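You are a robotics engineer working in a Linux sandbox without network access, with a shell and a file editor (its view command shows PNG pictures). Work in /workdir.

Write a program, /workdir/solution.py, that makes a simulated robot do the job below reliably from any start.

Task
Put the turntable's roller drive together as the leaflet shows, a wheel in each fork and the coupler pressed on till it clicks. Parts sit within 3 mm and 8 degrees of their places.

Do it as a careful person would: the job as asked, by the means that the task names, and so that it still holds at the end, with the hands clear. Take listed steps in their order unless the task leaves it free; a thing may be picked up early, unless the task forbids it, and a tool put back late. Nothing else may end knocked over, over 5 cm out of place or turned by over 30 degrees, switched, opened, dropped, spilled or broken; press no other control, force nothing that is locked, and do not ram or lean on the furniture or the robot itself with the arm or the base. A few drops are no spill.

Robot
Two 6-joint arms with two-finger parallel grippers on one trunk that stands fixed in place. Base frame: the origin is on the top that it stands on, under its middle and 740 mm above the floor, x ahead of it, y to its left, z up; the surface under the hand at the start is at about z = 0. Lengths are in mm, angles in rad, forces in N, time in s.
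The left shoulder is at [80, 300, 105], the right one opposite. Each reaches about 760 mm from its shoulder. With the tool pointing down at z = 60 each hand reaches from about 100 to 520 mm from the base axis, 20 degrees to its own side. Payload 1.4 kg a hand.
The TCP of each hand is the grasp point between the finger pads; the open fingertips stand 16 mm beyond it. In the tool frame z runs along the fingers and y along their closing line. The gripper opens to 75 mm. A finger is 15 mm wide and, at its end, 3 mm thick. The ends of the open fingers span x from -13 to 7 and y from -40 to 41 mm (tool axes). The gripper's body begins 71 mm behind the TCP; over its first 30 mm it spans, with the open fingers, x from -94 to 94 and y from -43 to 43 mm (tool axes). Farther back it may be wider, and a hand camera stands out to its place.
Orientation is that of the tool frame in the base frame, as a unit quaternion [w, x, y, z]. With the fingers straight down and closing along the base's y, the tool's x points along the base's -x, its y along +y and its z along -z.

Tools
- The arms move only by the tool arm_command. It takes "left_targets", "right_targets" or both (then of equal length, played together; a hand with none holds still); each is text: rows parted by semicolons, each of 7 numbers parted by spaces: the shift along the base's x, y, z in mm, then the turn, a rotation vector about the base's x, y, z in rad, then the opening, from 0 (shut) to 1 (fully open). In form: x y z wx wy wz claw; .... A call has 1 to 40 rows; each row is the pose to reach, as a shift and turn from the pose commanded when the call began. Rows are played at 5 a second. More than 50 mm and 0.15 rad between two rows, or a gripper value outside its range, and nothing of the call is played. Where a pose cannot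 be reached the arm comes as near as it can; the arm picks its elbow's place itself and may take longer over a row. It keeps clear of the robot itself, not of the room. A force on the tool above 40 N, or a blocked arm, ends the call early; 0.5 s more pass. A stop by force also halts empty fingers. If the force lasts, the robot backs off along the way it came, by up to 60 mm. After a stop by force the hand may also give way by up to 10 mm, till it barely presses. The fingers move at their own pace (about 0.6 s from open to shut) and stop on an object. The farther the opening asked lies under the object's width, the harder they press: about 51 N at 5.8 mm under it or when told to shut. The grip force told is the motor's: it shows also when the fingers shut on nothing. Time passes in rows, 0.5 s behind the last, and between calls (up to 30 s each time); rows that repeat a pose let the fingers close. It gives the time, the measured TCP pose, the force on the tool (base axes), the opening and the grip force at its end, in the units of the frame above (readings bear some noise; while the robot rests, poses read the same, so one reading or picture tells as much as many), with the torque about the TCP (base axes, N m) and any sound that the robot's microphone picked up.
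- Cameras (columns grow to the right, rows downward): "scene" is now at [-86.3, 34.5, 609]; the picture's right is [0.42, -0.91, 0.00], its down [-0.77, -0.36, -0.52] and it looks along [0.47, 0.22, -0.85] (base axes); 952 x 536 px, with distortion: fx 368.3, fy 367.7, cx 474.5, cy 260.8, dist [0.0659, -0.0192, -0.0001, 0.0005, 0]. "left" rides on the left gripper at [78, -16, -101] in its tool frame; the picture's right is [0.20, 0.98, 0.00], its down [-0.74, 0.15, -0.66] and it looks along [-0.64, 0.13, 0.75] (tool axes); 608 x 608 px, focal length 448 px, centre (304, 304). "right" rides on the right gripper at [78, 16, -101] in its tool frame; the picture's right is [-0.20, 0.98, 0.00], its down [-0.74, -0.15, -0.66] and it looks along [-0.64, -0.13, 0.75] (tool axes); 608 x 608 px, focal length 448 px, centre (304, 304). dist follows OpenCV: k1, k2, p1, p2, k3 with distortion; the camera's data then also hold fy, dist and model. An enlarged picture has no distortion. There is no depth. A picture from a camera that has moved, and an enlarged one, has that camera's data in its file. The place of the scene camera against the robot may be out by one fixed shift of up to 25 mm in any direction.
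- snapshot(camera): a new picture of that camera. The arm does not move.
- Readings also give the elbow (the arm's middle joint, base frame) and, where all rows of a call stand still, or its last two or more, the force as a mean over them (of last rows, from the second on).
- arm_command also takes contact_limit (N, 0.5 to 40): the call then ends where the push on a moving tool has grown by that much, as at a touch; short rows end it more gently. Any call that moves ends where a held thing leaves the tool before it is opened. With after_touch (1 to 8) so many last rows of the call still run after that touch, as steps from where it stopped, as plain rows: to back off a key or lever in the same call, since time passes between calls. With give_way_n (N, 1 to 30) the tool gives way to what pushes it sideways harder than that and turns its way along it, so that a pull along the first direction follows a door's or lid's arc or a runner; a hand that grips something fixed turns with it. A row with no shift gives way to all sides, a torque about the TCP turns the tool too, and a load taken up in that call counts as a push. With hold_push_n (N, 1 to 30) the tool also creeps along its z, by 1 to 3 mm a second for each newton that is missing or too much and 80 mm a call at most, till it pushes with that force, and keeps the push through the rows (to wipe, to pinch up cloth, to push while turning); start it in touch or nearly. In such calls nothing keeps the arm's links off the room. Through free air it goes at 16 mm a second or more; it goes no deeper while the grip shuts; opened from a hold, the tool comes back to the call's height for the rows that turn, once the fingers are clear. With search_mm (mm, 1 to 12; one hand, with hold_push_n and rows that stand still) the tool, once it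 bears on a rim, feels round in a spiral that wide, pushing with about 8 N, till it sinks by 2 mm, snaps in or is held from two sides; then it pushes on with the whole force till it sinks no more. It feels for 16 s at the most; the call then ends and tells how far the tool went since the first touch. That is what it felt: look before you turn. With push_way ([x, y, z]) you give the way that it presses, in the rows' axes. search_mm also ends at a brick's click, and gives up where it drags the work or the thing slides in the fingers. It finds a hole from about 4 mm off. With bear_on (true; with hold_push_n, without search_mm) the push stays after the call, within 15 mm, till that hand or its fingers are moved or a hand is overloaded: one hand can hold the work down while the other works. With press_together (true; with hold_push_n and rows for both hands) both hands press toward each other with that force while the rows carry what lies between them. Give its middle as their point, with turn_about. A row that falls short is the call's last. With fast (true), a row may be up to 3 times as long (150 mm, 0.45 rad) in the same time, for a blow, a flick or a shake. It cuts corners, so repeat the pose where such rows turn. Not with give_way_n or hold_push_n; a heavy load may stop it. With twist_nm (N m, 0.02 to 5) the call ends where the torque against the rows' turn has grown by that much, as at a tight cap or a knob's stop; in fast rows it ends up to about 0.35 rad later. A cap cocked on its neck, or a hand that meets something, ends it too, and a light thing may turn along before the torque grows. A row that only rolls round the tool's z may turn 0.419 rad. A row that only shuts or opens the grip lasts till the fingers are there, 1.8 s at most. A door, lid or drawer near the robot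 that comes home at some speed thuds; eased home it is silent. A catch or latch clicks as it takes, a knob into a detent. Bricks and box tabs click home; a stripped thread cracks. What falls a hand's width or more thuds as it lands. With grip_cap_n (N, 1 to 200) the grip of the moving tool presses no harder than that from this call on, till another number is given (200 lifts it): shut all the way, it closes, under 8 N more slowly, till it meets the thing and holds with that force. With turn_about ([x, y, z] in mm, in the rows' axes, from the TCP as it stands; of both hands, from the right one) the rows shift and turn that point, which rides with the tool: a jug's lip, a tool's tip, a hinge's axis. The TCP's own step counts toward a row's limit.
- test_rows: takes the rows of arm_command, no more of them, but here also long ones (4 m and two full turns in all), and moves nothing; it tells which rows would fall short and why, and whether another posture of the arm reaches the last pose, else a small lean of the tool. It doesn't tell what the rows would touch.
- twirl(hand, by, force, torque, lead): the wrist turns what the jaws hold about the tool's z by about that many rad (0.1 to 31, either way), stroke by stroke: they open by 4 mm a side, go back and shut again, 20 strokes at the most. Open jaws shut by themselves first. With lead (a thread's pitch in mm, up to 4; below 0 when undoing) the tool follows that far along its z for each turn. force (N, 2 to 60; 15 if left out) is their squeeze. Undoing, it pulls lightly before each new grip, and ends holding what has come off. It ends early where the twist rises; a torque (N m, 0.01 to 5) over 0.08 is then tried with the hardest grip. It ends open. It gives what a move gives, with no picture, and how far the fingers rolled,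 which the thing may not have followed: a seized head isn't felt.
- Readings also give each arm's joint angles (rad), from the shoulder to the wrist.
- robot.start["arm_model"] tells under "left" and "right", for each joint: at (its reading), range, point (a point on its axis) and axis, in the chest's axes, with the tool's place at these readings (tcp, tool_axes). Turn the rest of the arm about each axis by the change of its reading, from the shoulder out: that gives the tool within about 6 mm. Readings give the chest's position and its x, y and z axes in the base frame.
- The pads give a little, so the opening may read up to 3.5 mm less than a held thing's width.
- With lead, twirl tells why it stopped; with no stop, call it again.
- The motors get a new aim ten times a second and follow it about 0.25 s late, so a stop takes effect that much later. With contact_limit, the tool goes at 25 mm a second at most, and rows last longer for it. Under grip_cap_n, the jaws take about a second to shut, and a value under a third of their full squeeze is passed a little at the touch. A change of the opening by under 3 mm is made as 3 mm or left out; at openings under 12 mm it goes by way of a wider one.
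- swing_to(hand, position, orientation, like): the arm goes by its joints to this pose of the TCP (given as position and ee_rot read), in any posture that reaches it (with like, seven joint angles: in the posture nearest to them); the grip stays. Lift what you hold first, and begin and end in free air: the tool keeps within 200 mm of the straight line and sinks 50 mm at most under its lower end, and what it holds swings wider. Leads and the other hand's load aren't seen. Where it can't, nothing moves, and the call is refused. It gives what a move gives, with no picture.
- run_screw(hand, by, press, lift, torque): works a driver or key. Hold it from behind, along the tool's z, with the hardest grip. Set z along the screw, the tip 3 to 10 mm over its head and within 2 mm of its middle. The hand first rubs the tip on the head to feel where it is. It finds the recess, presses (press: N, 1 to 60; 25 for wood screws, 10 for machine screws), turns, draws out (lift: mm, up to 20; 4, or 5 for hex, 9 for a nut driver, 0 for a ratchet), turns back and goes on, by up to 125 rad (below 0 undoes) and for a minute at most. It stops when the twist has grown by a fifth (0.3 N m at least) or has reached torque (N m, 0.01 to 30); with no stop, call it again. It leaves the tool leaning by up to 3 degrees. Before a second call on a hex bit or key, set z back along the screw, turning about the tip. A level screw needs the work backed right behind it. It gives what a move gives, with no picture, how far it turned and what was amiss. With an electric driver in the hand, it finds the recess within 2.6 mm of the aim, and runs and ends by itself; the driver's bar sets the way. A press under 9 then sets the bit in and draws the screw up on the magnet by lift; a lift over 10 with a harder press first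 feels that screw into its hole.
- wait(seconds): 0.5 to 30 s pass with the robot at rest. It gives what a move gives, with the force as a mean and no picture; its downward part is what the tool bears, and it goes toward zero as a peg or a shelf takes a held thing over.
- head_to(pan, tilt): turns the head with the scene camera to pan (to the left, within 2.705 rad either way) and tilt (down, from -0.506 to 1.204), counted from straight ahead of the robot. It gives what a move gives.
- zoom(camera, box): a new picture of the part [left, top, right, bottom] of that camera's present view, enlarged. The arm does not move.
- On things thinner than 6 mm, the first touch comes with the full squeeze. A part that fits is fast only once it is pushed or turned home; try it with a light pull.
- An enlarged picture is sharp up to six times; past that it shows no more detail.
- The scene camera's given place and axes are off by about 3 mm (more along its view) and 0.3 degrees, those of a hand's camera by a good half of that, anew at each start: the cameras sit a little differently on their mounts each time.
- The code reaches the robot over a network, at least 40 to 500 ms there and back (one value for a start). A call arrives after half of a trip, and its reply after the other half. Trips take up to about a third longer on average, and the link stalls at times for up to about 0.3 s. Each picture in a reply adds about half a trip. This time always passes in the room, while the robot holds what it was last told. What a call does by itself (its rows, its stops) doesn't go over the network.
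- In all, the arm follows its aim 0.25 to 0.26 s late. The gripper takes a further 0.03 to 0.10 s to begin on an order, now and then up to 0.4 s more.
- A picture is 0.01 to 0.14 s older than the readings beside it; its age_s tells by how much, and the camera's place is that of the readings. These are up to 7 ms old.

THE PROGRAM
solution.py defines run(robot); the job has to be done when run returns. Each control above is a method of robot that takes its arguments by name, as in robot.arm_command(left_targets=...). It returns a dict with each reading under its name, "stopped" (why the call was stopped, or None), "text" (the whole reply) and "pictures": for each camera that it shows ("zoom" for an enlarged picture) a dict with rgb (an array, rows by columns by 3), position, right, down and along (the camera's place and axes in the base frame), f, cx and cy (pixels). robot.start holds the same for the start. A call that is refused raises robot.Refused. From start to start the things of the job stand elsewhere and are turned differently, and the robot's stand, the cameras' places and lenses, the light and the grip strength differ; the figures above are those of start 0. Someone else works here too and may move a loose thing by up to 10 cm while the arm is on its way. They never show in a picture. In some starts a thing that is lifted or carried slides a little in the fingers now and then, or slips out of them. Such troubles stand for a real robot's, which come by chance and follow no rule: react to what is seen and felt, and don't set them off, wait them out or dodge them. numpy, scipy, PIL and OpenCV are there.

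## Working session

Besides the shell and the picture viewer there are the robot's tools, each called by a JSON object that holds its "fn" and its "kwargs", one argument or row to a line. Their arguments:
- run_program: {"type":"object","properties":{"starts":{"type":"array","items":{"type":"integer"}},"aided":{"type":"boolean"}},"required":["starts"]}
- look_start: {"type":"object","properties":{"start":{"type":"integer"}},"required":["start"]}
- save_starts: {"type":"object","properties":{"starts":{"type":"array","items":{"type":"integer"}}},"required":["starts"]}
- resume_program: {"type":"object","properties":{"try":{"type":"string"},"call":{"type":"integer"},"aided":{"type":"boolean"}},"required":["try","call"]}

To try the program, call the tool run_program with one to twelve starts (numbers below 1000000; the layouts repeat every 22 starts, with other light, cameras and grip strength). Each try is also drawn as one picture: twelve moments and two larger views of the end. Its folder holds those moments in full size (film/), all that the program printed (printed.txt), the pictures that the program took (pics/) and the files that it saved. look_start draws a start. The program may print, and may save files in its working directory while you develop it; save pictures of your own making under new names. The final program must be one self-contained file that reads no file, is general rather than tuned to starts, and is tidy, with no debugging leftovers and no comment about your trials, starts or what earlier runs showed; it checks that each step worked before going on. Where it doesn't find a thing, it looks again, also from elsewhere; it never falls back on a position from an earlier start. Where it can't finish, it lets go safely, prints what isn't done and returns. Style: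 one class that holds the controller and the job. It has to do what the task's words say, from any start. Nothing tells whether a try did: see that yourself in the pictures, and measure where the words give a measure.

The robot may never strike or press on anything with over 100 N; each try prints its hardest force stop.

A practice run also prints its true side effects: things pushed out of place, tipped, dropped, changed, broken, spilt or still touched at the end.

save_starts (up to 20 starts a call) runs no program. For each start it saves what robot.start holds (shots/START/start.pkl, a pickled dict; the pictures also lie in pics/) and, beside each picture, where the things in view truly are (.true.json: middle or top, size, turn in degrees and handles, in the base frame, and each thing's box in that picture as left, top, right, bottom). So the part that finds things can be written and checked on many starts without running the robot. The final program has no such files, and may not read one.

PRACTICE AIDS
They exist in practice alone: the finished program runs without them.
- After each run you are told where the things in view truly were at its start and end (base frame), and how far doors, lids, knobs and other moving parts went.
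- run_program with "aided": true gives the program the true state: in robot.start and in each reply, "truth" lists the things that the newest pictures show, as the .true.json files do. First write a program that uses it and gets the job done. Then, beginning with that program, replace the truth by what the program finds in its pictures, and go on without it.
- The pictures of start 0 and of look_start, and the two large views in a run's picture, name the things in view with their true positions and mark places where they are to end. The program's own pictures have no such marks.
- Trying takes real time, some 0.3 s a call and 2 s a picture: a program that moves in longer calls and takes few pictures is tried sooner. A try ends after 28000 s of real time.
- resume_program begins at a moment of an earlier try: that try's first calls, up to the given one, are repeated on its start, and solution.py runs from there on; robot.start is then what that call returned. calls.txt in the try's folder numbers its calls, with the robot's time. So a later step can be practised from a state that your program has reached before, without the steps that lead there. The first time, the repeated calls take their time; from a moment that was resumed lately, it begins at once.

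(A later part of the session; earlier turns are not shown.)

View /workdir/dev/a.png

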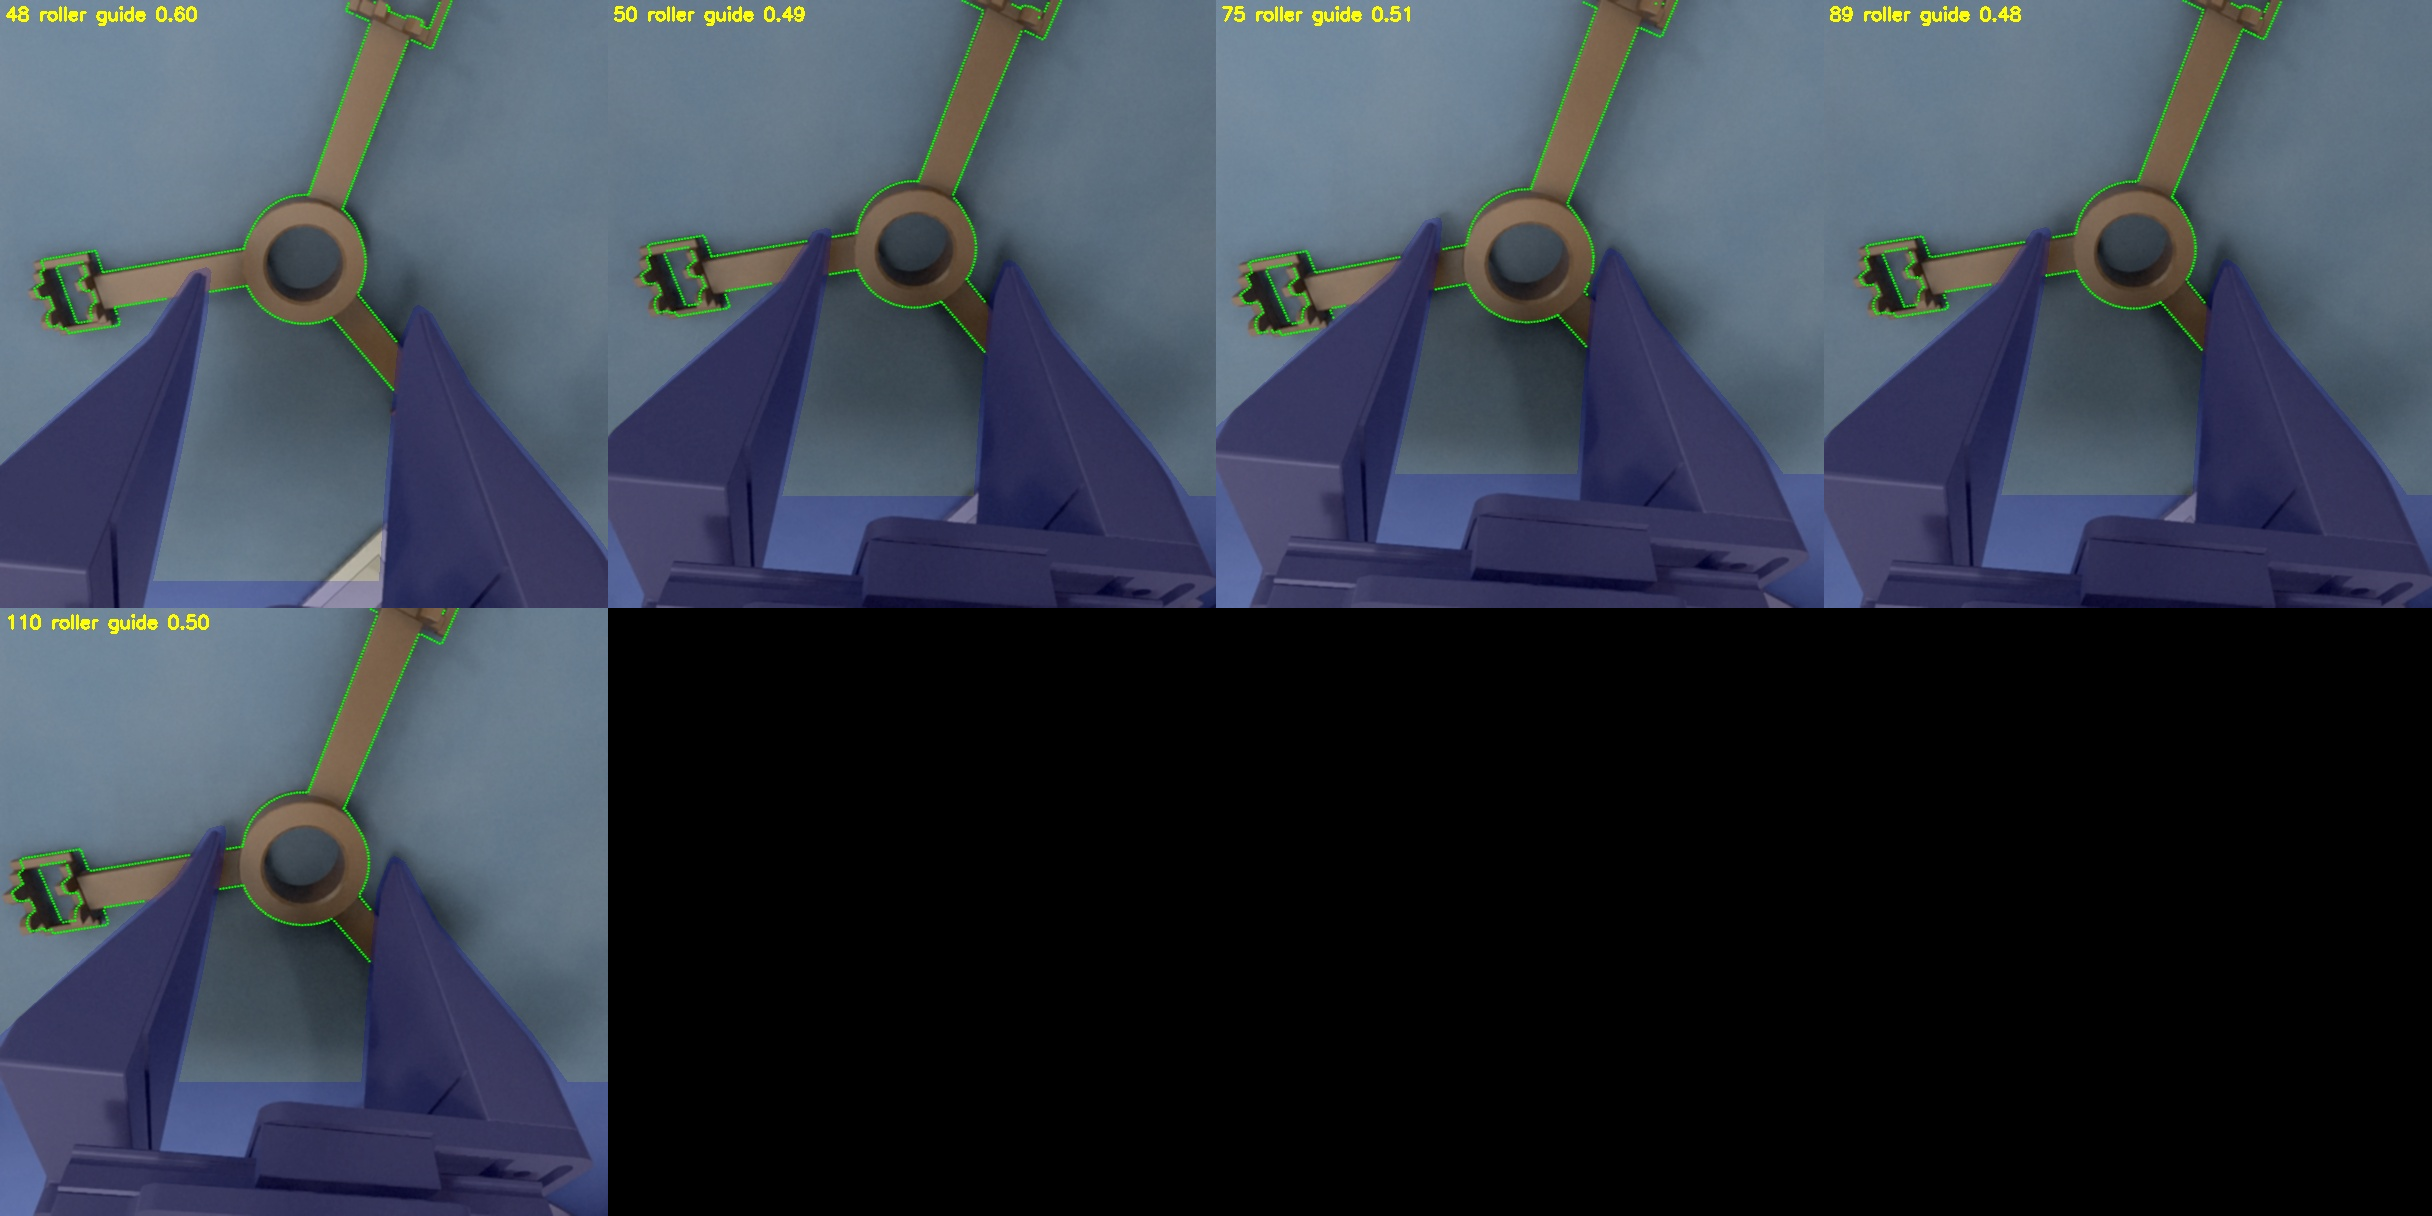

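```bash
cd /workdir; ls; ls dev; cat dev/mk.sh; cat dev/hooks.py; wc -l src/*.py
```

```text
dev
pics
runs
shots
solution.py
src
start0
__pycache__
a.png
b.png
cat.py
col.py
deck.py
deck2.py
drift.py
ed.py
env
final_026.py
fing.py
fric.py
geo.py
geo2.py
geo3.py
hooks.py
j.py
job.py
kin.py
last.py
lg.sh
lib0.py
mk.sh
off.py
rep.py
ring3.pkl
s0.png
s1.png
scn.py
sheet0.png
sheet1.png
shift.py
src_022
src_024
sum.sh
t_br.py
t_c2.py
t_c3.py
t_c4.py
t_chk.py
t_col.py
t_cou.py
t_new.py
t_plan.py
t_pr.py
t_pr2.py
t_pr3.py
t_pr4.py
t_pr5.py
t_rt.py
t_scene.py
t_sd.py
tab.py
tau.py
vis.py
w.png
#!/bin/bash
# builds dev/job.py from the parts; with "dev" adds the logging hooks to solution.py
cd /workdir; cat src/[a-f]_*.py > dev/job.py
if [ "$1" = dev ]; then cat dev/job.py dev/hooks.py > solution.py; elif [ "$1" = final ]; then cp dev/job.py solution.py; fi


# ======== development hooks (not part of the final program)
import os, time, traceback, pickle
np.set_printoptions(precision=2, suppress=True, linewidth=220)
LOG = open('log.txt', 'w', buffering=1); os.makedirs('ov', exist_ok=True)
STATE = Record(n=0, t=0, call=0, pic=0, truth=None, t0=time.time())
MAXTROUBLE = 12
DROPS_ON = 4
def log(*a): print('[%d %.0fs]' % (STATE.call, STATE.t), *a, file=LOG)
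def pz(T): return '%s h%.1f t%s' % (T[:3, 3], heading(T), np.degrees(T[:2, 2]))
_fit, _make_view = fit, make_view
def make_view(picture, camera, white):
    v = _make_view(picture, camera, white); v.call = STATE.call; j = STATE.job
    CAMS[v.call] = dict(camera=camera, white=white, plinth=j.plinth, guide=j.guide, leaflet=j.leaflet, arms={a.side: (tool_of(a), a.width, a.load and (a.load.kind.name, a.load.held)) for a in j.arms})
    return v
CAMS = {}
def overlay(views, kind, pose, tag):
    ims = []
    for v in views:
        im = np.ascontiguousarray(np.clip((v.rgb[..., ::-1] / 255.) ** .7 * 290, 0, 255).astype('uint8'))
        im[v.hidden > 0] = im[v.hidden > 0] * .8 + (40, 0, 0)
        for tone, pts, _ in outline(v, kind, pose, 3):
            for u in project(v, carry(pose, pts)): cv2.circle(im, tuple(np.int32(u * 16)), 10, (0, 255, 0), -1, cv2.LINE_AA, 4)
        cv2.putText(im, tag, (5, 20), 0, .6, (0, 255, 255), 2); ims.append(im)
    cv2.imwrite('ov/%04d_%s.jpg' % (views[-1].call, getattr(kind, 'name', 'whole').split()[-1]), np.hstack(ims))
BEST = {}
def fit(views, kind, pose, *a, **k):
    out = _fit(views, kind, pose, *a, **k); name = getattr(kind, 'name', 'whole')
    key = (views[-1].call, name)
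    if out[1] > BEST.get(key, -1):
        BEST[key] = out[1]; overlay(views, kind, out[0], '%d %s %.2f' % (key[0], name, out[1]))
        d = difference(out[0], pose)
        if out[1] > .25: log('   fit', name, '%.2f' % out[1], pz(out[0]), 'moved', d[:3], np.degrees(d[3:]))
    return out
class Spy:
    def __init__(s, r): s.r = r; s.start = r.start; s.Refused = r.Refused
    def __getattr__(s, name):
        def call(**k):
            STATE.call += 1
            try: r = getattr(s.r, name)(**k)
            except s.Refused as e: log('REFUSED', name, e); STATE.call -= 1; raise
            STATE.t = r.get('time_s', STATE.t)
            if r.get('truth'):
                STATE.truth = r['truth']; th = r['truth']['things'] if isinstance(r['truth'], dict) else r['truth']
                txt = ' '.join('%s%s%d/%d' % (t['name'].split()[-1][:3], [int(x) for x in t['centre']], t['yaw'], t['tilt']) for t in th if t['name'] not in ('leaflet', 'wheel rest'))
                if name == 'snapshot': log('   TRUTH', txt)
            extra = [l for l in r['text'].split('\n') if l and not l.startswith(('time_s', 'left_', 'right_', 'chest', 'head pan', 'left joints', 'right joints'))] if name not in ('snapshot', 'zoom') and name != 'test_rows' else []
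            if extra or r.get('stopped'): log('   REPLY', name, r.get('stopped'), extra)
            STATE.last = r if 'time_s' in r else getattr(STATE, 'last', None)
            return r
        return call
def wrap(name, show=None):
    f = getattr(Assembler, name)
    def g(self, *a, **k):
        if not show: log(name, *[getattr(x, 'side', None) or getattr(x, 'name', None) or (x if np.isscalar(x) else '') for x in a])
        try: r = f(self, *a, **k)
        except RuntimeError as e:
            if not getattr(e, 'seen', 0):
                log('!! TROUBLE in', name, e); e.seen = 1; STATE.n += name != 'look_at'
                if STATE.n > MAXTROUBLE: raise KeyboardInterrupt
            raise
        if show: show(self, r, *a, **k)
        return r
    setattr(Assembler, name, g)
for n in ('park', 'find_plinth', 'find', 'pick', 'release', 'set_down', 'fetch', 'insert', 'press', 'calibrate', 'descend', 'withdraw', 'look_at', 'check', 'inspect'): wrap(n)
wrap('allowed', lambda self, r, arm, p: r == len(p) or log('   NOT ALLOWED', r, len(p), p[r]))
def show_ease(self, r, arm, goal):
    log('   ease', arm.side[0], 'err', (inv(goal @ PINCH) @ tool_of(arm) @ PINCH)[:3, 3] * [1, 1, -1], 'dq', (-r * 1e3).round(0), 'trim', (arm.trim * 1e3).round(0), 'F', STATE.last[arm.side + '_wrist_force'])
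wrap('ease', show_ease)
def show_follow(self, r, arm, postures, pace=30):
    d = difference(tool_of(arm) @ PINCH, tool_of(arm, np.array(postures[-1])) @ PINCH)
    log('   follow', arm.side[0], (tool_of(arm) @ PINCH)[:3, 3], 'err', d[:3], 'dq', ((posture_of(arm) - postures[-1]) * 1e3).round(0), 'F', STATE.last[arm.side + '_wrist_force'], 'w', arm.width)
wrap('follow', show_follow)
wrap('grip', lambda self, r, arm, o, **k: log('grip', arm.side, o, '->', arm.width, STATE.last[arm.side + '_gripper_force']))
wrap('visit', lambda self, r, arm, tools, *a, **k: log('   visit', arm.side, 'lean %.0f' % lean(tools[r]), 'q', posture_of(arm)))
wrap('bother', lambda self, r, arm, *a: log('   bother', arm.side, '%.1f' % r))
def peek(self, tag):
    if False: log('PEEK', tag); self.robot.snapshot(camera=self.main.side)
_grip = Assembler.grip
def grip(self, arm, opening, **k):
    if opening == 32: peek(self, 'before release')
    _grip(self, arm, opening, **k)
    if opening == 32: peek(self, 'opened')
Assembler.grip = grip
wrap('see_load', lambda self, r, arm, view: log('   held', arm.load.held[:3, 3], np.degrees(difference(arm.load.held @ DOWN, np.eye(4))[3:]), 'skew %.1f' % skew(arm.load.kind, arm.load.held)))
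wrap('see_plinth', lambda self, r, arm, **k: log('   bias', np.degrees(arm.bias), 'plinth', pz(self.plinth)))
wrap('check', lambda self, r, kind, n: log('SEATED' if r else 'TROUBLE NOT SEATED', kind.name, n, 'guide h%.1f' % heading(self.guide)))
wrap('press', lambda self, r, arm, goal: log('PRESSED', r, 'F', arm.push))
wrap('sinks', lambda self, r, arm, goal, h, l: (log('SINKS', h, r, '%.1f' % (tool_of(arm) - goal)[2, 3]), peek(self, 'sunk')))
_descend = Assembler.descend
def descend(self, arm, aim, stages):
    def aim2():
        g = aim(); log('   AIM', (inv(g @ PINCH) @ tool_of(arm) @ PINCH)[:3, 3] * [1, 1, -1], np.degrees(difference(tool_of(arm), g)[3:])); return g
    return _descend(self, arm, aim2, stages)
Assembler.descend = descend
RNG = np.random.default_rng(int(time.time() * 1e6) % 2**31 + os.getpid())
_drive = Assembler.drive
DROPPED = []
def drive(self, arm, postures):
    import inspect as I
    stack = [f.function for f in I.stack()]
    if arm.load and len(DROPPED) < DROPS_ON and 'follow' in stack and 'set_down' not in stack and DROPPED.count(arm.load.kind.name) < (2 if arm.load.kind is WHEEL else 1):
        p = {'wheel': 1 / 70, 'coupler': 1 / 22, 'roller guide': 1 / 50}[arm.load.kind.name]
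        hit = np.nonzero(RNG.random(len(postures)) < p)[0]
        if len(hit):
            _drive(self, arm, postures[:hit[0] + 1]); DROPPED.append(arm.load.kind.name)
            log('DROP TROUBLE', arm.load.kind.name, (tool_of(arm) @ arm.load.held)[:3, 3], 'plinth', self.plinth[:2, 3])
            load, arm.load = arm.load, None
            _grip(self, arm, load.kind.width + 6); arm.load = load
            _grip(self, arm, 0)
            postures = postures[hit[0]:]
    _drive(self, arm, postures)
Assembler.drive = drive
def run(robot):
    job = Assembler(Spy(robot)); STATE.job = job
    try: job.run()
    except KeyboardInterrupt: print('dev stop')
    except Exception: log(traceback.format_exc()); raise
    finally:
        pickle.dump(CAMS, open('cams.pkl', 'wb')); log('END real %.0f s, cpu %.0f' % (time.time() - STATE.t0, time.process_time()))
  161 src/a_geometry.py
  256 src/b_vision.py
  139 src/c_arms.py
  223 src/d_control.py
  160 src/e_seeing.py
  321 src/f_job.py
 1260 total
```

```bash
cd /workdir; cat src/a_geometry.py src/b_vision.py
```

```text
"""Puts the turntable's roller drive together: guide over the boss, a wheel in each fork, coupler on the shaft.

The scene camera finds the parts. Every grasp and every insertion is then steered by the hand's own camera,
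which measures the held part and its place from the same spot, by fitting their outlines to its pictures.
Lengths are in mm, forces in N; a pose is a 4x4 matrix, in the base frame unless its name says otherwise.
"""
import re
from contextlib import suppress
from itertools import product
from types import SimpleNamespace as Record

import cv2
import numpy as np
from numpy.linalg import inv, norm
from scipy.spatial.transform import Rotation


# ---------------------------------------------------------------- poses

def frame(rotation, at=(0, 0, 0)):
    """The pose, or stack of poses, with this rotation matrix and origin."""
    rotation, at = np.asarray(rotation, float), np.asarray(at, float)
    pose = np.zeros(np.broadcast_shapes(rotation.shape[:-2], at.shape[:-1]) + (4, 4))
    pose[..., :3, :3], pose[..., :3, 3], pose[..., 3, 3] = rotation, at, 1
    return pose


def shift(x=0, y=0, z=0):
    return frame(np.eye(3), np.stack(np.broadcast_arrays(x, y, z), -1))


def turn(axis, degrees):
    """A turn, or a stack of turns, about "x", "y" or "z"."""
    vector = np.multiply.outer(np.radians(degrees), np.eye(3)["xyz".index(axis)])
    return frame(Rotation.from_rotvec(vector).as_matrix())


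def carry(pose, points):
    return points @ np.swapaxes(pose[..., :3, :3], -1, -2) + pose[..., None, :3, 3]


def difference(goal, pose):
    """The shift and the rotation vector that take `pose` to `goal`."""
    rotation = goal[..., :3, :3] @ np.swapaxes(pose[..., :3, :3], -1, -2)
    return np.concatenate([goal[..., :3, 3] - pose[..., :3, 3], Rotation.from_matrix(rotation).as_rotvec()], -1)


def moved(pose, step):
    """The pose after a shift and a turn about its own origin."""
    return frame(Rotation.from_rotvec(step[3:]).as_matrix() @ pose[:3, :3], pose[:3, 3] + step[:3])


def pairs(first, second):
    """Every pose of the first stack followed by every pose of the second."""
    return (np.reshape(first, (-1, 1, 4, 4)) @ second).reshape(-1, 4, 4)


def angle(cosine):
    return np.degrees(np.arccos(np.clip(cosine, -1, 1)))


def heading(pose):
    return np.degrees(np.arctan2(pose[1, 0], pose[0, 0]))


# ---------------------------------------------------------------- shapes, each a list of convex solids

def block(xs, ys, zs):
    return np.array(list(product(xs, ys, zs)), float)


def lathe(*profile, sides=40):
    """The solid that the (radius, height) points sweep round z."""
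    around = np.arange(sides) * 2 * np.pi / sides
    return np.vstack([np.c_[r * np.cos(around), r * np.sin(around), np.full(sides, z)] for r, z in profile])


def placed(poses, solids):
    return [carry(pose, solid) for pose in np.reshape(poses, (-1, 4, 4)) for solid in solids]


def guide_arm():
    solids = [block((18, 72), (-5.8, 5.8), (2.1, 7.05))]
    solids += [block((70.55, 89.35), (side * 10.8, side * 13.45), (2.1, 4.2)) for side in (1, -1)]
    for bar in ((70.55, 73.85), (86.05, 89.35)):
        solids.append(block(bar, (-10.4, 10.4), (2.1, 7.8)))
        prong = np.vstack([block(bar, (2.65, 6.85), (7, 12.25)), block(bar, (4.25, 6.85), (14.7,))])
        solids += [prong, prong * (1, -1, 1)]
    return solids


def fingers(opening):
    """Both fingers, in the tool's frame."""
    sections = [np.array([[back, inner, z], [front, inner, z], [ridge, outer, z], [.6 * back + .1 * ridge, outer, z]])
                for z, back, front, ridge, inner, outer in
                ((16, -5.8, 6.3, 4.75, 0, 2.5), (15, -7.4, 7, 5.45, 0, 3), (-10.8, -29.3, 8.5, 5.9, .6, 7.25),
                 (-45, -60, 11, 8.4, 3.1, 19.1), (-70, -65, 13, 5.1, 3.1, 30.4))]
    return [(np.vstack(sections[a:b]) + (0, opening / 2, 0)) * (1, side, 1)
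            for side in (1, -1) for a, b in ((0, 3), (2, 4), (3, 5))]


THIRDS = turn("z", [0, 120, 240])
DOWN = turn("y", 180)
FORKS = THIRDS @ shift(79.95, 0, -2)    # where the wheels sit, in the guide's frame
FLOOR = 34                          # the floor of the plinth's dish, over the table
FORK_TOP = 8.6                      # over that floor; fingers that went lower would drag the guide round as they open
PINCH = shift(0.5, 0, 11.5)         # where a held part's origin lies, in the tool's frame
FINGERTIP = shift(z=16)
LOBE = np.vstack([block((0,), (-2.5, 2.5), (10, 17.8)), block((15,), (-4.8, 4.8), (10, 17.8))])
STUB = lathe((2.25, 5.3), (2.25, 10.25), (1.95, 10.55), sides=16)

# A kind of thing: `skin` lists its solids by tone, `blob` gives the radii of its core and of the ring of
# background round it, `rests` the ways in which it can lie (the usual one first), `likeness` the turns that
# leave it the same, and `stages` the heights and leeways at which it is lined up over its seat.
# A part's origin is where the fingers pinch it.
GUIDE = Record(
    name="roller guide", width=39.9, squeeze=25, axis="z", tone="brown", blob=(19, 34), enough=0.6, likeness=THIRDS,
    reach=90, tip_floor=9.5, spread=(0.5, 0.3, 0.3), stages=((32, (3, 3, 3)), (19, (1.2, 1.2, 2))),
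    skin=[("brown", placed(shift(z=-13), [lathe((19.85, 0), (19.85, 15.45), (19.35, 15.95))]
                          + placed(THIRDS, guide_arm())))],
    rests=[turn("z", np.arange(0, 120, 5))])
WHEEL = Record(
    name="wheel", width=22, squeeze=25, axis="x", tone="black", blob=(7, 22), enough=0.6, likeness=turn("z", [0, 180]),
    reach=12, tip_floor=2.5, spread=(1.2, 90, 2), stages=((26, (2.5, 2.5, 3)), (16.5, (0.45, 1.2, 1.6))),
    skin=[("black", placed(turn("y", 90), [lathe((10, -5.32), (11, -4.32), (11, 4.32), (10, 5.32))])),
          ("cream", placed(turn("y", 90), [STUB])), ("cream", placed(turn("y", -90), [STUB]))],
    rests=[turn("z", np.arange(0, 180, 20)), turn("z", np.arange(0, 360, 30)) @ turn("y", 56)])
COUPLER = Record(
    name="coupler", width=34, squeeze=45, axis="z", tone="yellow", blob=(13, 30), enough=0.45, likeness=THIRDS,
    reach=18, tip_floor=2, spread=(1.2, 2, 2), stages=((22, (2.5, 2.5, 3)), (12.5, (0.55, 0.55, 1.6))),
    skin=[("gold", placed(shift(z=-7), [lathe((16.7, 0), (17, .3), (17, 10.7), (16.7, 11))]
                          + placed(THIRDS, [LOBE]))),
          ("relief", placed(shift(z=-7) @ THIRDS, [LOBE[1::2] * (1.015, 1.05, 0.985)]))],
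    rests=[turn("z", np.arange(0, 120, 15)), turn("z", np.arange(0, 120, 15)) @ DOWN,
           pairs(turn("z", np.arange(0, 360, 30)) @ turn("y", 90), turn("z", [0, 60]))])
PLINTH = Record(
    name="plinth",
    skin=[("inside", [lathe((75, 0), sides=120)]), ("track", [lathe((85, -.01), sides=120)]),
          ("white", [block(np.linspace(-115, 115, 12), np.linspace(-115, 115, 12), (2, 4.8))])])
LEAFLET = Record(
    name="leaflet",
    skin=[("white", [np.vstack([block((x,), np.linspace(-210, 210, 9), (z,))
                                for x, z in zip(np.linspace(0, 152, 6), np.linspace(0, 263, 6))]),
                     block((0, 192), np.linspace(-210, 210, 9), (0,))])])


def solids_of(kind):
    return [solid for _, solids in kind.skin for solid in solids]


def underside(kind, pose):
    """The height of the thing's lowest point."""
    return carry(pose, np.vstack(solids_of(kind)))[..., 2].min(-1)


def squared(wheel, up):
    """The same wheel, spun about its axle till its z points as nearly along `up` as it can."""
    axle = wheel[:3, 0]
    across = np.cross(up, axle) / norm(np.cross(up, axle))
    return frame(np.c_[axle, across, np.cross(axle, across)], wheel[:3, 3])


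# ---------------------------------------------------------------- pictures

CELL = 3
TABLE_GRID = np.moveaxis(np.mgrid[-200:800:CELL, -850:850:CELL, :1][..., 0], 0, -1).astype(float)


def colours(rgb):
    """Warmth, greenness and lightness, as logarithms, so that a shadow changes only the last."""
    red, green, blue = np.moveaxis(np.log(rgb + 4.0), -1, 0)
    return red - blue, green - (red + blue) / 2, (red + green + blue) / 3


def white_of(camera, picture):
    """A camera's colour cast, from the blue table or, for a hand's camera, from the dark gripper."""
    warm, green, _ = colours(cv2.blur(picture["rgb"], (5, 5)))
    known, tint = (warm < np.percentile(warm, 20), 0.58) if camera == "scene" else (np.s_[540:600, 150:500], 0.06)
    return np.median(warm[known]) + tint, np.median(green[known])


def make_view(picture, camera, white):
    """A picture ready for measuring.

    Each tone is an image of which at least one channel rises by 1 or more on what has that colour."""
    rgb, middle = picture["rgb"], np.array([picture["cx"], picture["cy"]]) - 0.5
    hidden = np.zeros(rgb.shape[:2], np.uint8)
    if "dist" in picture:
        lens, ideal = (np.array([[picture["f"], 0, middle[0]], [0, picture[fy], middle[1]], [0, 0, 1]])
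                       for fy in ("fy", "f"))
        rgb, lit = (cv2.undistort(image, lens, np.array(picture["dist"]), None, ideal) for image in (rgb, hidden + 255))
        hidden[lit < 255] = 1
    rgb = cv2.GaussianBlur(rgb.astype(np.float32), (0, 0), 0.8)
    warm, green, light = colours(rgb)
    warm, green = cv2.GaussianBlur(warm, (0, 0), 0.7) - float(white[0]), green - float(white[1])
    brown, gold = np.clip(warm / 0.5, -0.2, 1.4), (warm + 2 * green) / 0.6
    track, relief = (warm - 0.6 * light) / 0.2, (light + warm) / 0.12
    tones = {"brown": [brown, brown - 0.9 * light], "yellow": [(1.5 * gold - 1.75).clip(0, 1.3)],
             "gold": [gold.clip(-1.2, 2.4)], "relief": [relief, -relief], "blue": [-warm / 0.57],
             "black": [-light / 0.6 - np.abs(warm + 0.05) / 0.35], "cream": [light / 0.6],
             "white": [light / 1.5 - np.abs(warm) / 0.5], "track": [track], "inside": [-track]}
    return Record(camera=camera, focal=picture["f"], middle=middle, bulge=picture.get("dist", [0])[0],
                  rgb=rgb, tones={tone: np.dstack(channels) for tone, channels in tones.items()}, hidden=hidden)


def in_camera(view, points):
    return (points - view.camera[:3, 3]) @ view.camera[:3, :3]


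def project(view, points):
    local = in_camera(view, points)
    return local[..., :2] / np.maximum(local[..., 2:], 1) * view.focal + view.middle


def magnification(view, pose):
    """Pixels to the mm at that place."""
    return view.focal / max(in_camera(view, pose[:3, 3])[2], 60)


def sample(image, pixels, outside=None):
    """The image at these pixels; beyond its border, `outside` or else the nearest value."""
    if not pixels.size:
        return np.zeros(pixels.shape[:-1] + image.shape[2:], image.dtype)
    border = dict(borderMode=cv2.BORDER_REPLICATE) if outside is None else dict(borderValue=outside)
    grid = np.clip(pixels, -3e4, 3e4).astype(np.float32).reshape(len(pixels), -1, 2)
    return cv2.remap(image, grid, None, cv2.INTER_LINEAR, **border).reshape(pixels.shape[:-1] + image.shape[2:])


def hulls(view, solids, pose):
    """For each solid, the corners of its outline, as points of the solid and as pixels."""
    for solid in solids:
        solid = solid[in_camera(view, carry(pose, solid))[:, 2] > 25]
        if len(solid) > 2:
            pixels = project(view, carry(pose, solid))
            order = cv2.convexHull(pixels.astype(np.float32), returnPoints=False)[:, 0]
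            yield solid[order], pixels[order]


def shadow(view, solids, pose, margin=0):
    """The pixels that the solids cover, widened by a margin in mm."""
    mask, width = np.zeros_like(view.hidden), int(2 * margin * magnification(view, pose))
    for _, pixels in hulls(view, solids, pose):
        corners = np.round(pixels * 16).astype(np.int32)
        cv2.fillConvexPoly(mask, corners, 1, shift=4)
        if width:
            cv2.polylines(mask, [corners], True, 1, width, shift=4)
    return mask


def without(view, solids, pose, margin=1):
    """The view with these solids marked as hiding what is behind them."""
    return Record(**{**vars(view), "hidden": view.hidden | shadow(view, solids, pose, margin)})


def outline(view, kind, pose, spacing=4):
    """For each tone of the thing: points on the visible outline, and the outward normals in the picture."""
    hidden, found = view.hidden, []
    camera = (inv(pose) @ view.camera)[:3, 3]
    for tone, solids in sorted(kind.skin, key=lambda part: norm(np.vstack(part[1]).mean(0) - camera)):
        points, normals = [np.zeros((0, 3))], [np.zeros((0, 2))]
        for corners, pixels in hulls(view, solids, pose):
            sides, ahead = np.roll(pixels, -1, 0) - pixels, np.roll(corners, -1, 0) - corners
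            lengths = norm(sides, axis=1) + 1e-9
            along = np.arange(spacing / 2, lengths.sum(), spacing)
            side = np.searchsorted(np.cumsum(lengths), along)
            share = 1 - (np.cumsum(lengths)[side] - along) / lengths[side]
            points.append(corners[side] + ahead[side] * share[:, None])
            normals.append(sides[side, ::-1] * (1, -1) / lengths[side, None])
        points, normals = np.vstack(points), np.vstack(normals)
        pixels, own = project(view, carry(pose, points)), shadow(view, solids, pose)
        shown = sample(hidden, pixels, outside=1) == 0
        points, normals, pixels = points[shown], normals[shown], pixels[shown]
        free = (sample(own | view.hidden, pixels[:, None] + normals[:, None] * [[2], [4]], outside=1) == 0).all(1)
        found.append((tone, points[free], normals[free]))
        if kind is not PLINTH:
            hidden = hidden | own
    return found


def strength(tone, rise):
    """How well a rise of the tone suits an edge. The track is faint, so that a steep rise is something else."""
    return np.minimum(rise, 2.6 - rise if tone in ("track", "inside") else 1.3).clip(-1, 1.3)


def edges(view, tone, pixels, normals, reach):
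    """How far along each normal the thing's edge lies, to a fraction of a pixel, and whether there is one."""
    steps = np.arange(-reach - 3, reach + 4.0)
    total = np.cumsum(sample(view.tones[tone], pixels[:, None] + steps[:, None] * normals[:, None]), 1)
    total = np.pad(total, ((0, 0), (1, 0), (0, 0)))
    rise = (total[:, 3:-4] - total[:, :-7] - total[:, 7:] + total[:, 4:-3]).max(2) / 3
    peak = rise >= cv2.dilate(rise, np.ones((1, 7)))
    score = np.where(peak, strength(tone, rise), -1)
    best = np.argmax(score * np.exp(-0.5 * (steps[3:-3] / reach) ** 2), 1)
    offset, across = steps[3:-3][best], np.arange(-3, 3.1, 0.5)
    for _ in range(2):
        profile = sample(view.rgb, pixels[:, None] + (offset[:, None] + across)[..., None] * normals[:, None])
        profile = profile - profile[:, -2:].mean(1, keepdims=True)
        jump = profile[:, :2].mean(1, keepdims=True)
        share = (profile * jump).sum(2) / ((jump ** 2).sum(2) + 1e-6)
        offset = offset + np.clip((share.clip(0, 1).mean(1) - 0.5) * 6.5, -1.5, 1.5)
    return offset, score[np.arange(len(best)), best] > 0.4


def fit(views, kind, pose, slack, tilt, reach=3.0):
    """Moves the pose till the thing's outline lies on the edges in the views.

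    `slack` (mm) and `tilt` (degrees) tell how far the pose may be off, along and about its own axes.
    Returns the pose and the share of the outline that the pictures bear out."""
    axes = np.kron(np.eye(2), pose[:3, :3])
    spread = np.r_[np.broadcast_to(slack, 3), np.radians(np.broadcast_to(tilt, 3))]
    prior, guess = axes @ np.diag(spread ** -2.0) @ axes.T, pose
    for span in (reach, reach, reach / 2, reach / 3, min(reach / 4, 0.7), 0.5):
        marks, count = [], 0
        for view in views:
            pixel_span = max(2, int(span * magnification(view, pose)))
            for tone, points, normals in outline(view, kind, pose):
                if len(points):
                    pixels = project(view, carry(pose, points))
                    offset, good = edges(view, tone, pixels, normals, pixel_span)
                    marks.append((view, points[good], (pixels + offset[:, None] * normals)[good], normals[good],
                                  max(0.7, pixel_span / 4), 2.5 if tone == "relief" else 1))
                    count += len(points)
        if sum(len(mark[1]) for mark in marks) < 10:
            return guess, 0.0
        for _ in range(4):
            rows, misses, weights = [], [], []
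            for view, points, targets, normals, tolerance, softness in marks:
                points = carry(pose, points)
                local = in_camera(view, points)
                slope = np.c_[normals, -(normals * local[:, :2]).sum(1) / local[:, 2]] * view.focal / local[:, 2:]
                slope = slope @ view.camera[:3, :3].T
                rows.append(np.c_[slope, np.cross(points - pose[:3, 3], slope)] / softness)
                misses.append(((targets - project(view, points)) * normals).sum(1) / softness)
                weights.append(1 / (1 + (misses[-1] / tolerance) ** 2))
            rows, misses, weights = np.vstack(rows), np.concatenate(misses), np.concatenate(weights)
            weighted = rows.T * weights * min(8, 200 / len(rows))
            pose = moved(pose, np.linalg.solve(weighted @ rows + prior,
                                               weighted @ misses + prior @ difference(guess, pose)))
    return pose, (weights > 0.4).sum() / count


def best_of(fits):
    return max(fits, key=lambda result: result[1])


def match(view, kind, poses, span, step):
    """Slides each pose over the level round it; returns them at their best places, the best first."""
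    slide = np.arange(-span, span + step / 2, step)
    slides = block(slide, slide, (0,))
    results = []
    for pose in poses:
        total, scale = np.zeros(len(slides)), magnification(view, pose)
        parts = outline(view, kind, pose, max(2, step * scale))
        for tone, points, normals in parts:
            pixels = project(view, carry(pose, points) + slides[:, None])
            inner, outer = (sample(view.tones[tone], pixels + side * max(1.2, 0.8 * step * scale) * normals)
                            for side in (-1, 1))
            total += (strength(tone, (inner - outer).max(2)) * (sample(view.hidden, pixels, outside=1) == 0)).sum(1)
        count = sum(len(points) for _, points, _ in parts)
        results.append((total.max() / (count + 5), shift(*slides[total.argmax()]) @ pose))
    return [pose for _, pose in sorted(results, key=lambda result: -result[0])]


def recognise(view, kind, place, level):
    """The pose of a part that lies near the place, and how well the picture bears it out."""
    ray = (view.camera[:3, 3] - place) / norm(view.camera[:3, 3] - place)
    depths, pose, support = shift(*np.outer(ray, np.arange(-15, 16, 5))), None, -1
    for rests in kind.rests:
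        for trial in match(view, kind, shift(*place[:2], level - underside(kind, rests)) @ rests, 12, 1.5)[:3]:
            for guess in match(view, kind, depths @ trial, 3, 0.75)[:4] if support < 0.8 else ():
                pose, support = best_of([(pose, support), fit([view], kind, guess, 8, 6)])
        if support > kind.enough:
            break
    wide = Record(**{**vars(view), "middle": view.middle + 300, "hidden": np.pad(view.hidden * 0, 300)})
    shown, whole = (sum(len(points) for _, points, _ in outline(part, kind, pose)) for part in (view, wide))
    return pose, support * min(1, shown / (0.55 * whole + 1)) * (abs(underside(kind, pose) - level) < 45)


def plan_view(view, tone, height):
    """The tone and its visibility on a grid over the table, as if all that is seen lay at that height."""
    pixels = project(view, TABLE_GRID + (0, 0, height))
    return sample(view.tones[tone], pixels)[..., 0], np.float32(sample(view.hidden, pixels, outside=1) == 0)


def bare_table(view, within=np.inf):
    """The cells of the grid that the view shows as bare table, within that distance of the camera."""
    blue, shown = plan_view(view, "blue", 0)
    bare = np.uint8((blue > 0.6) & (shown > 0) & (norm(TABLE_GRID - view.camera[:3, 3], axis=-1) < within))
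    return cv2.morphologyEx(bare, cv2.MORPH_OPEN, np.ones((9, 9)))


def room_in(cells):
    """How far each of the cells lies from their border."""
    return cv2.distanceTransform(np.pad(cells, 1), cv2.DIST_L2, 5)[1:-1, 1:-1] * CELL


def blobs(view, kind, level):
    """Places on that level where a patch of the part's tone and size stands alone, the clearest first."""
    tone, shown = plan_view(view, kind.tone, level + 10)
    core, ring = kind.blob
    x, y = np.mgrid[-45:46:CELL, -45:46:CELL]
    radius, sector = np.hypot(x, y), np.floor(np.arctan2(y, x) * 3 / np.pi) % 6

    def mean(image, area):
        kernel = np.float32(area / area.sum())
        cover = cv2.filter2D(shown, -1, kernel)
        return np.where(cover > 0.4, cv2.filter2D(image * shown, -1, kernel) / np.maximum(cover, 0.4), np.nan)

    band = np.abs(radius - ring) <= 1.5 * CELL
    inner = mean(tone, radius <= core)
    contrast = np.nan_to_num(inner - mean(tone, band))
    alone = np.nan_to_num(inner - np.fmax.reduce([mean(tone, band & (sector == k)) for k in range(6)]))
    peaks = (contrast > 0.4) & (contrast >= cv2.dilate(contrast, np.ones((2 * core // CELL + 1,) * 2)))
    if level == 0:
        peaks &= mean(plan_view(view, "blue", 10)[0], band) > 0.3
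    return (TABLE_GRID[peaks] + (0, 0, level + 10))[np.argsort(-(alone + 0.2 * contrast)[peaks])]
```

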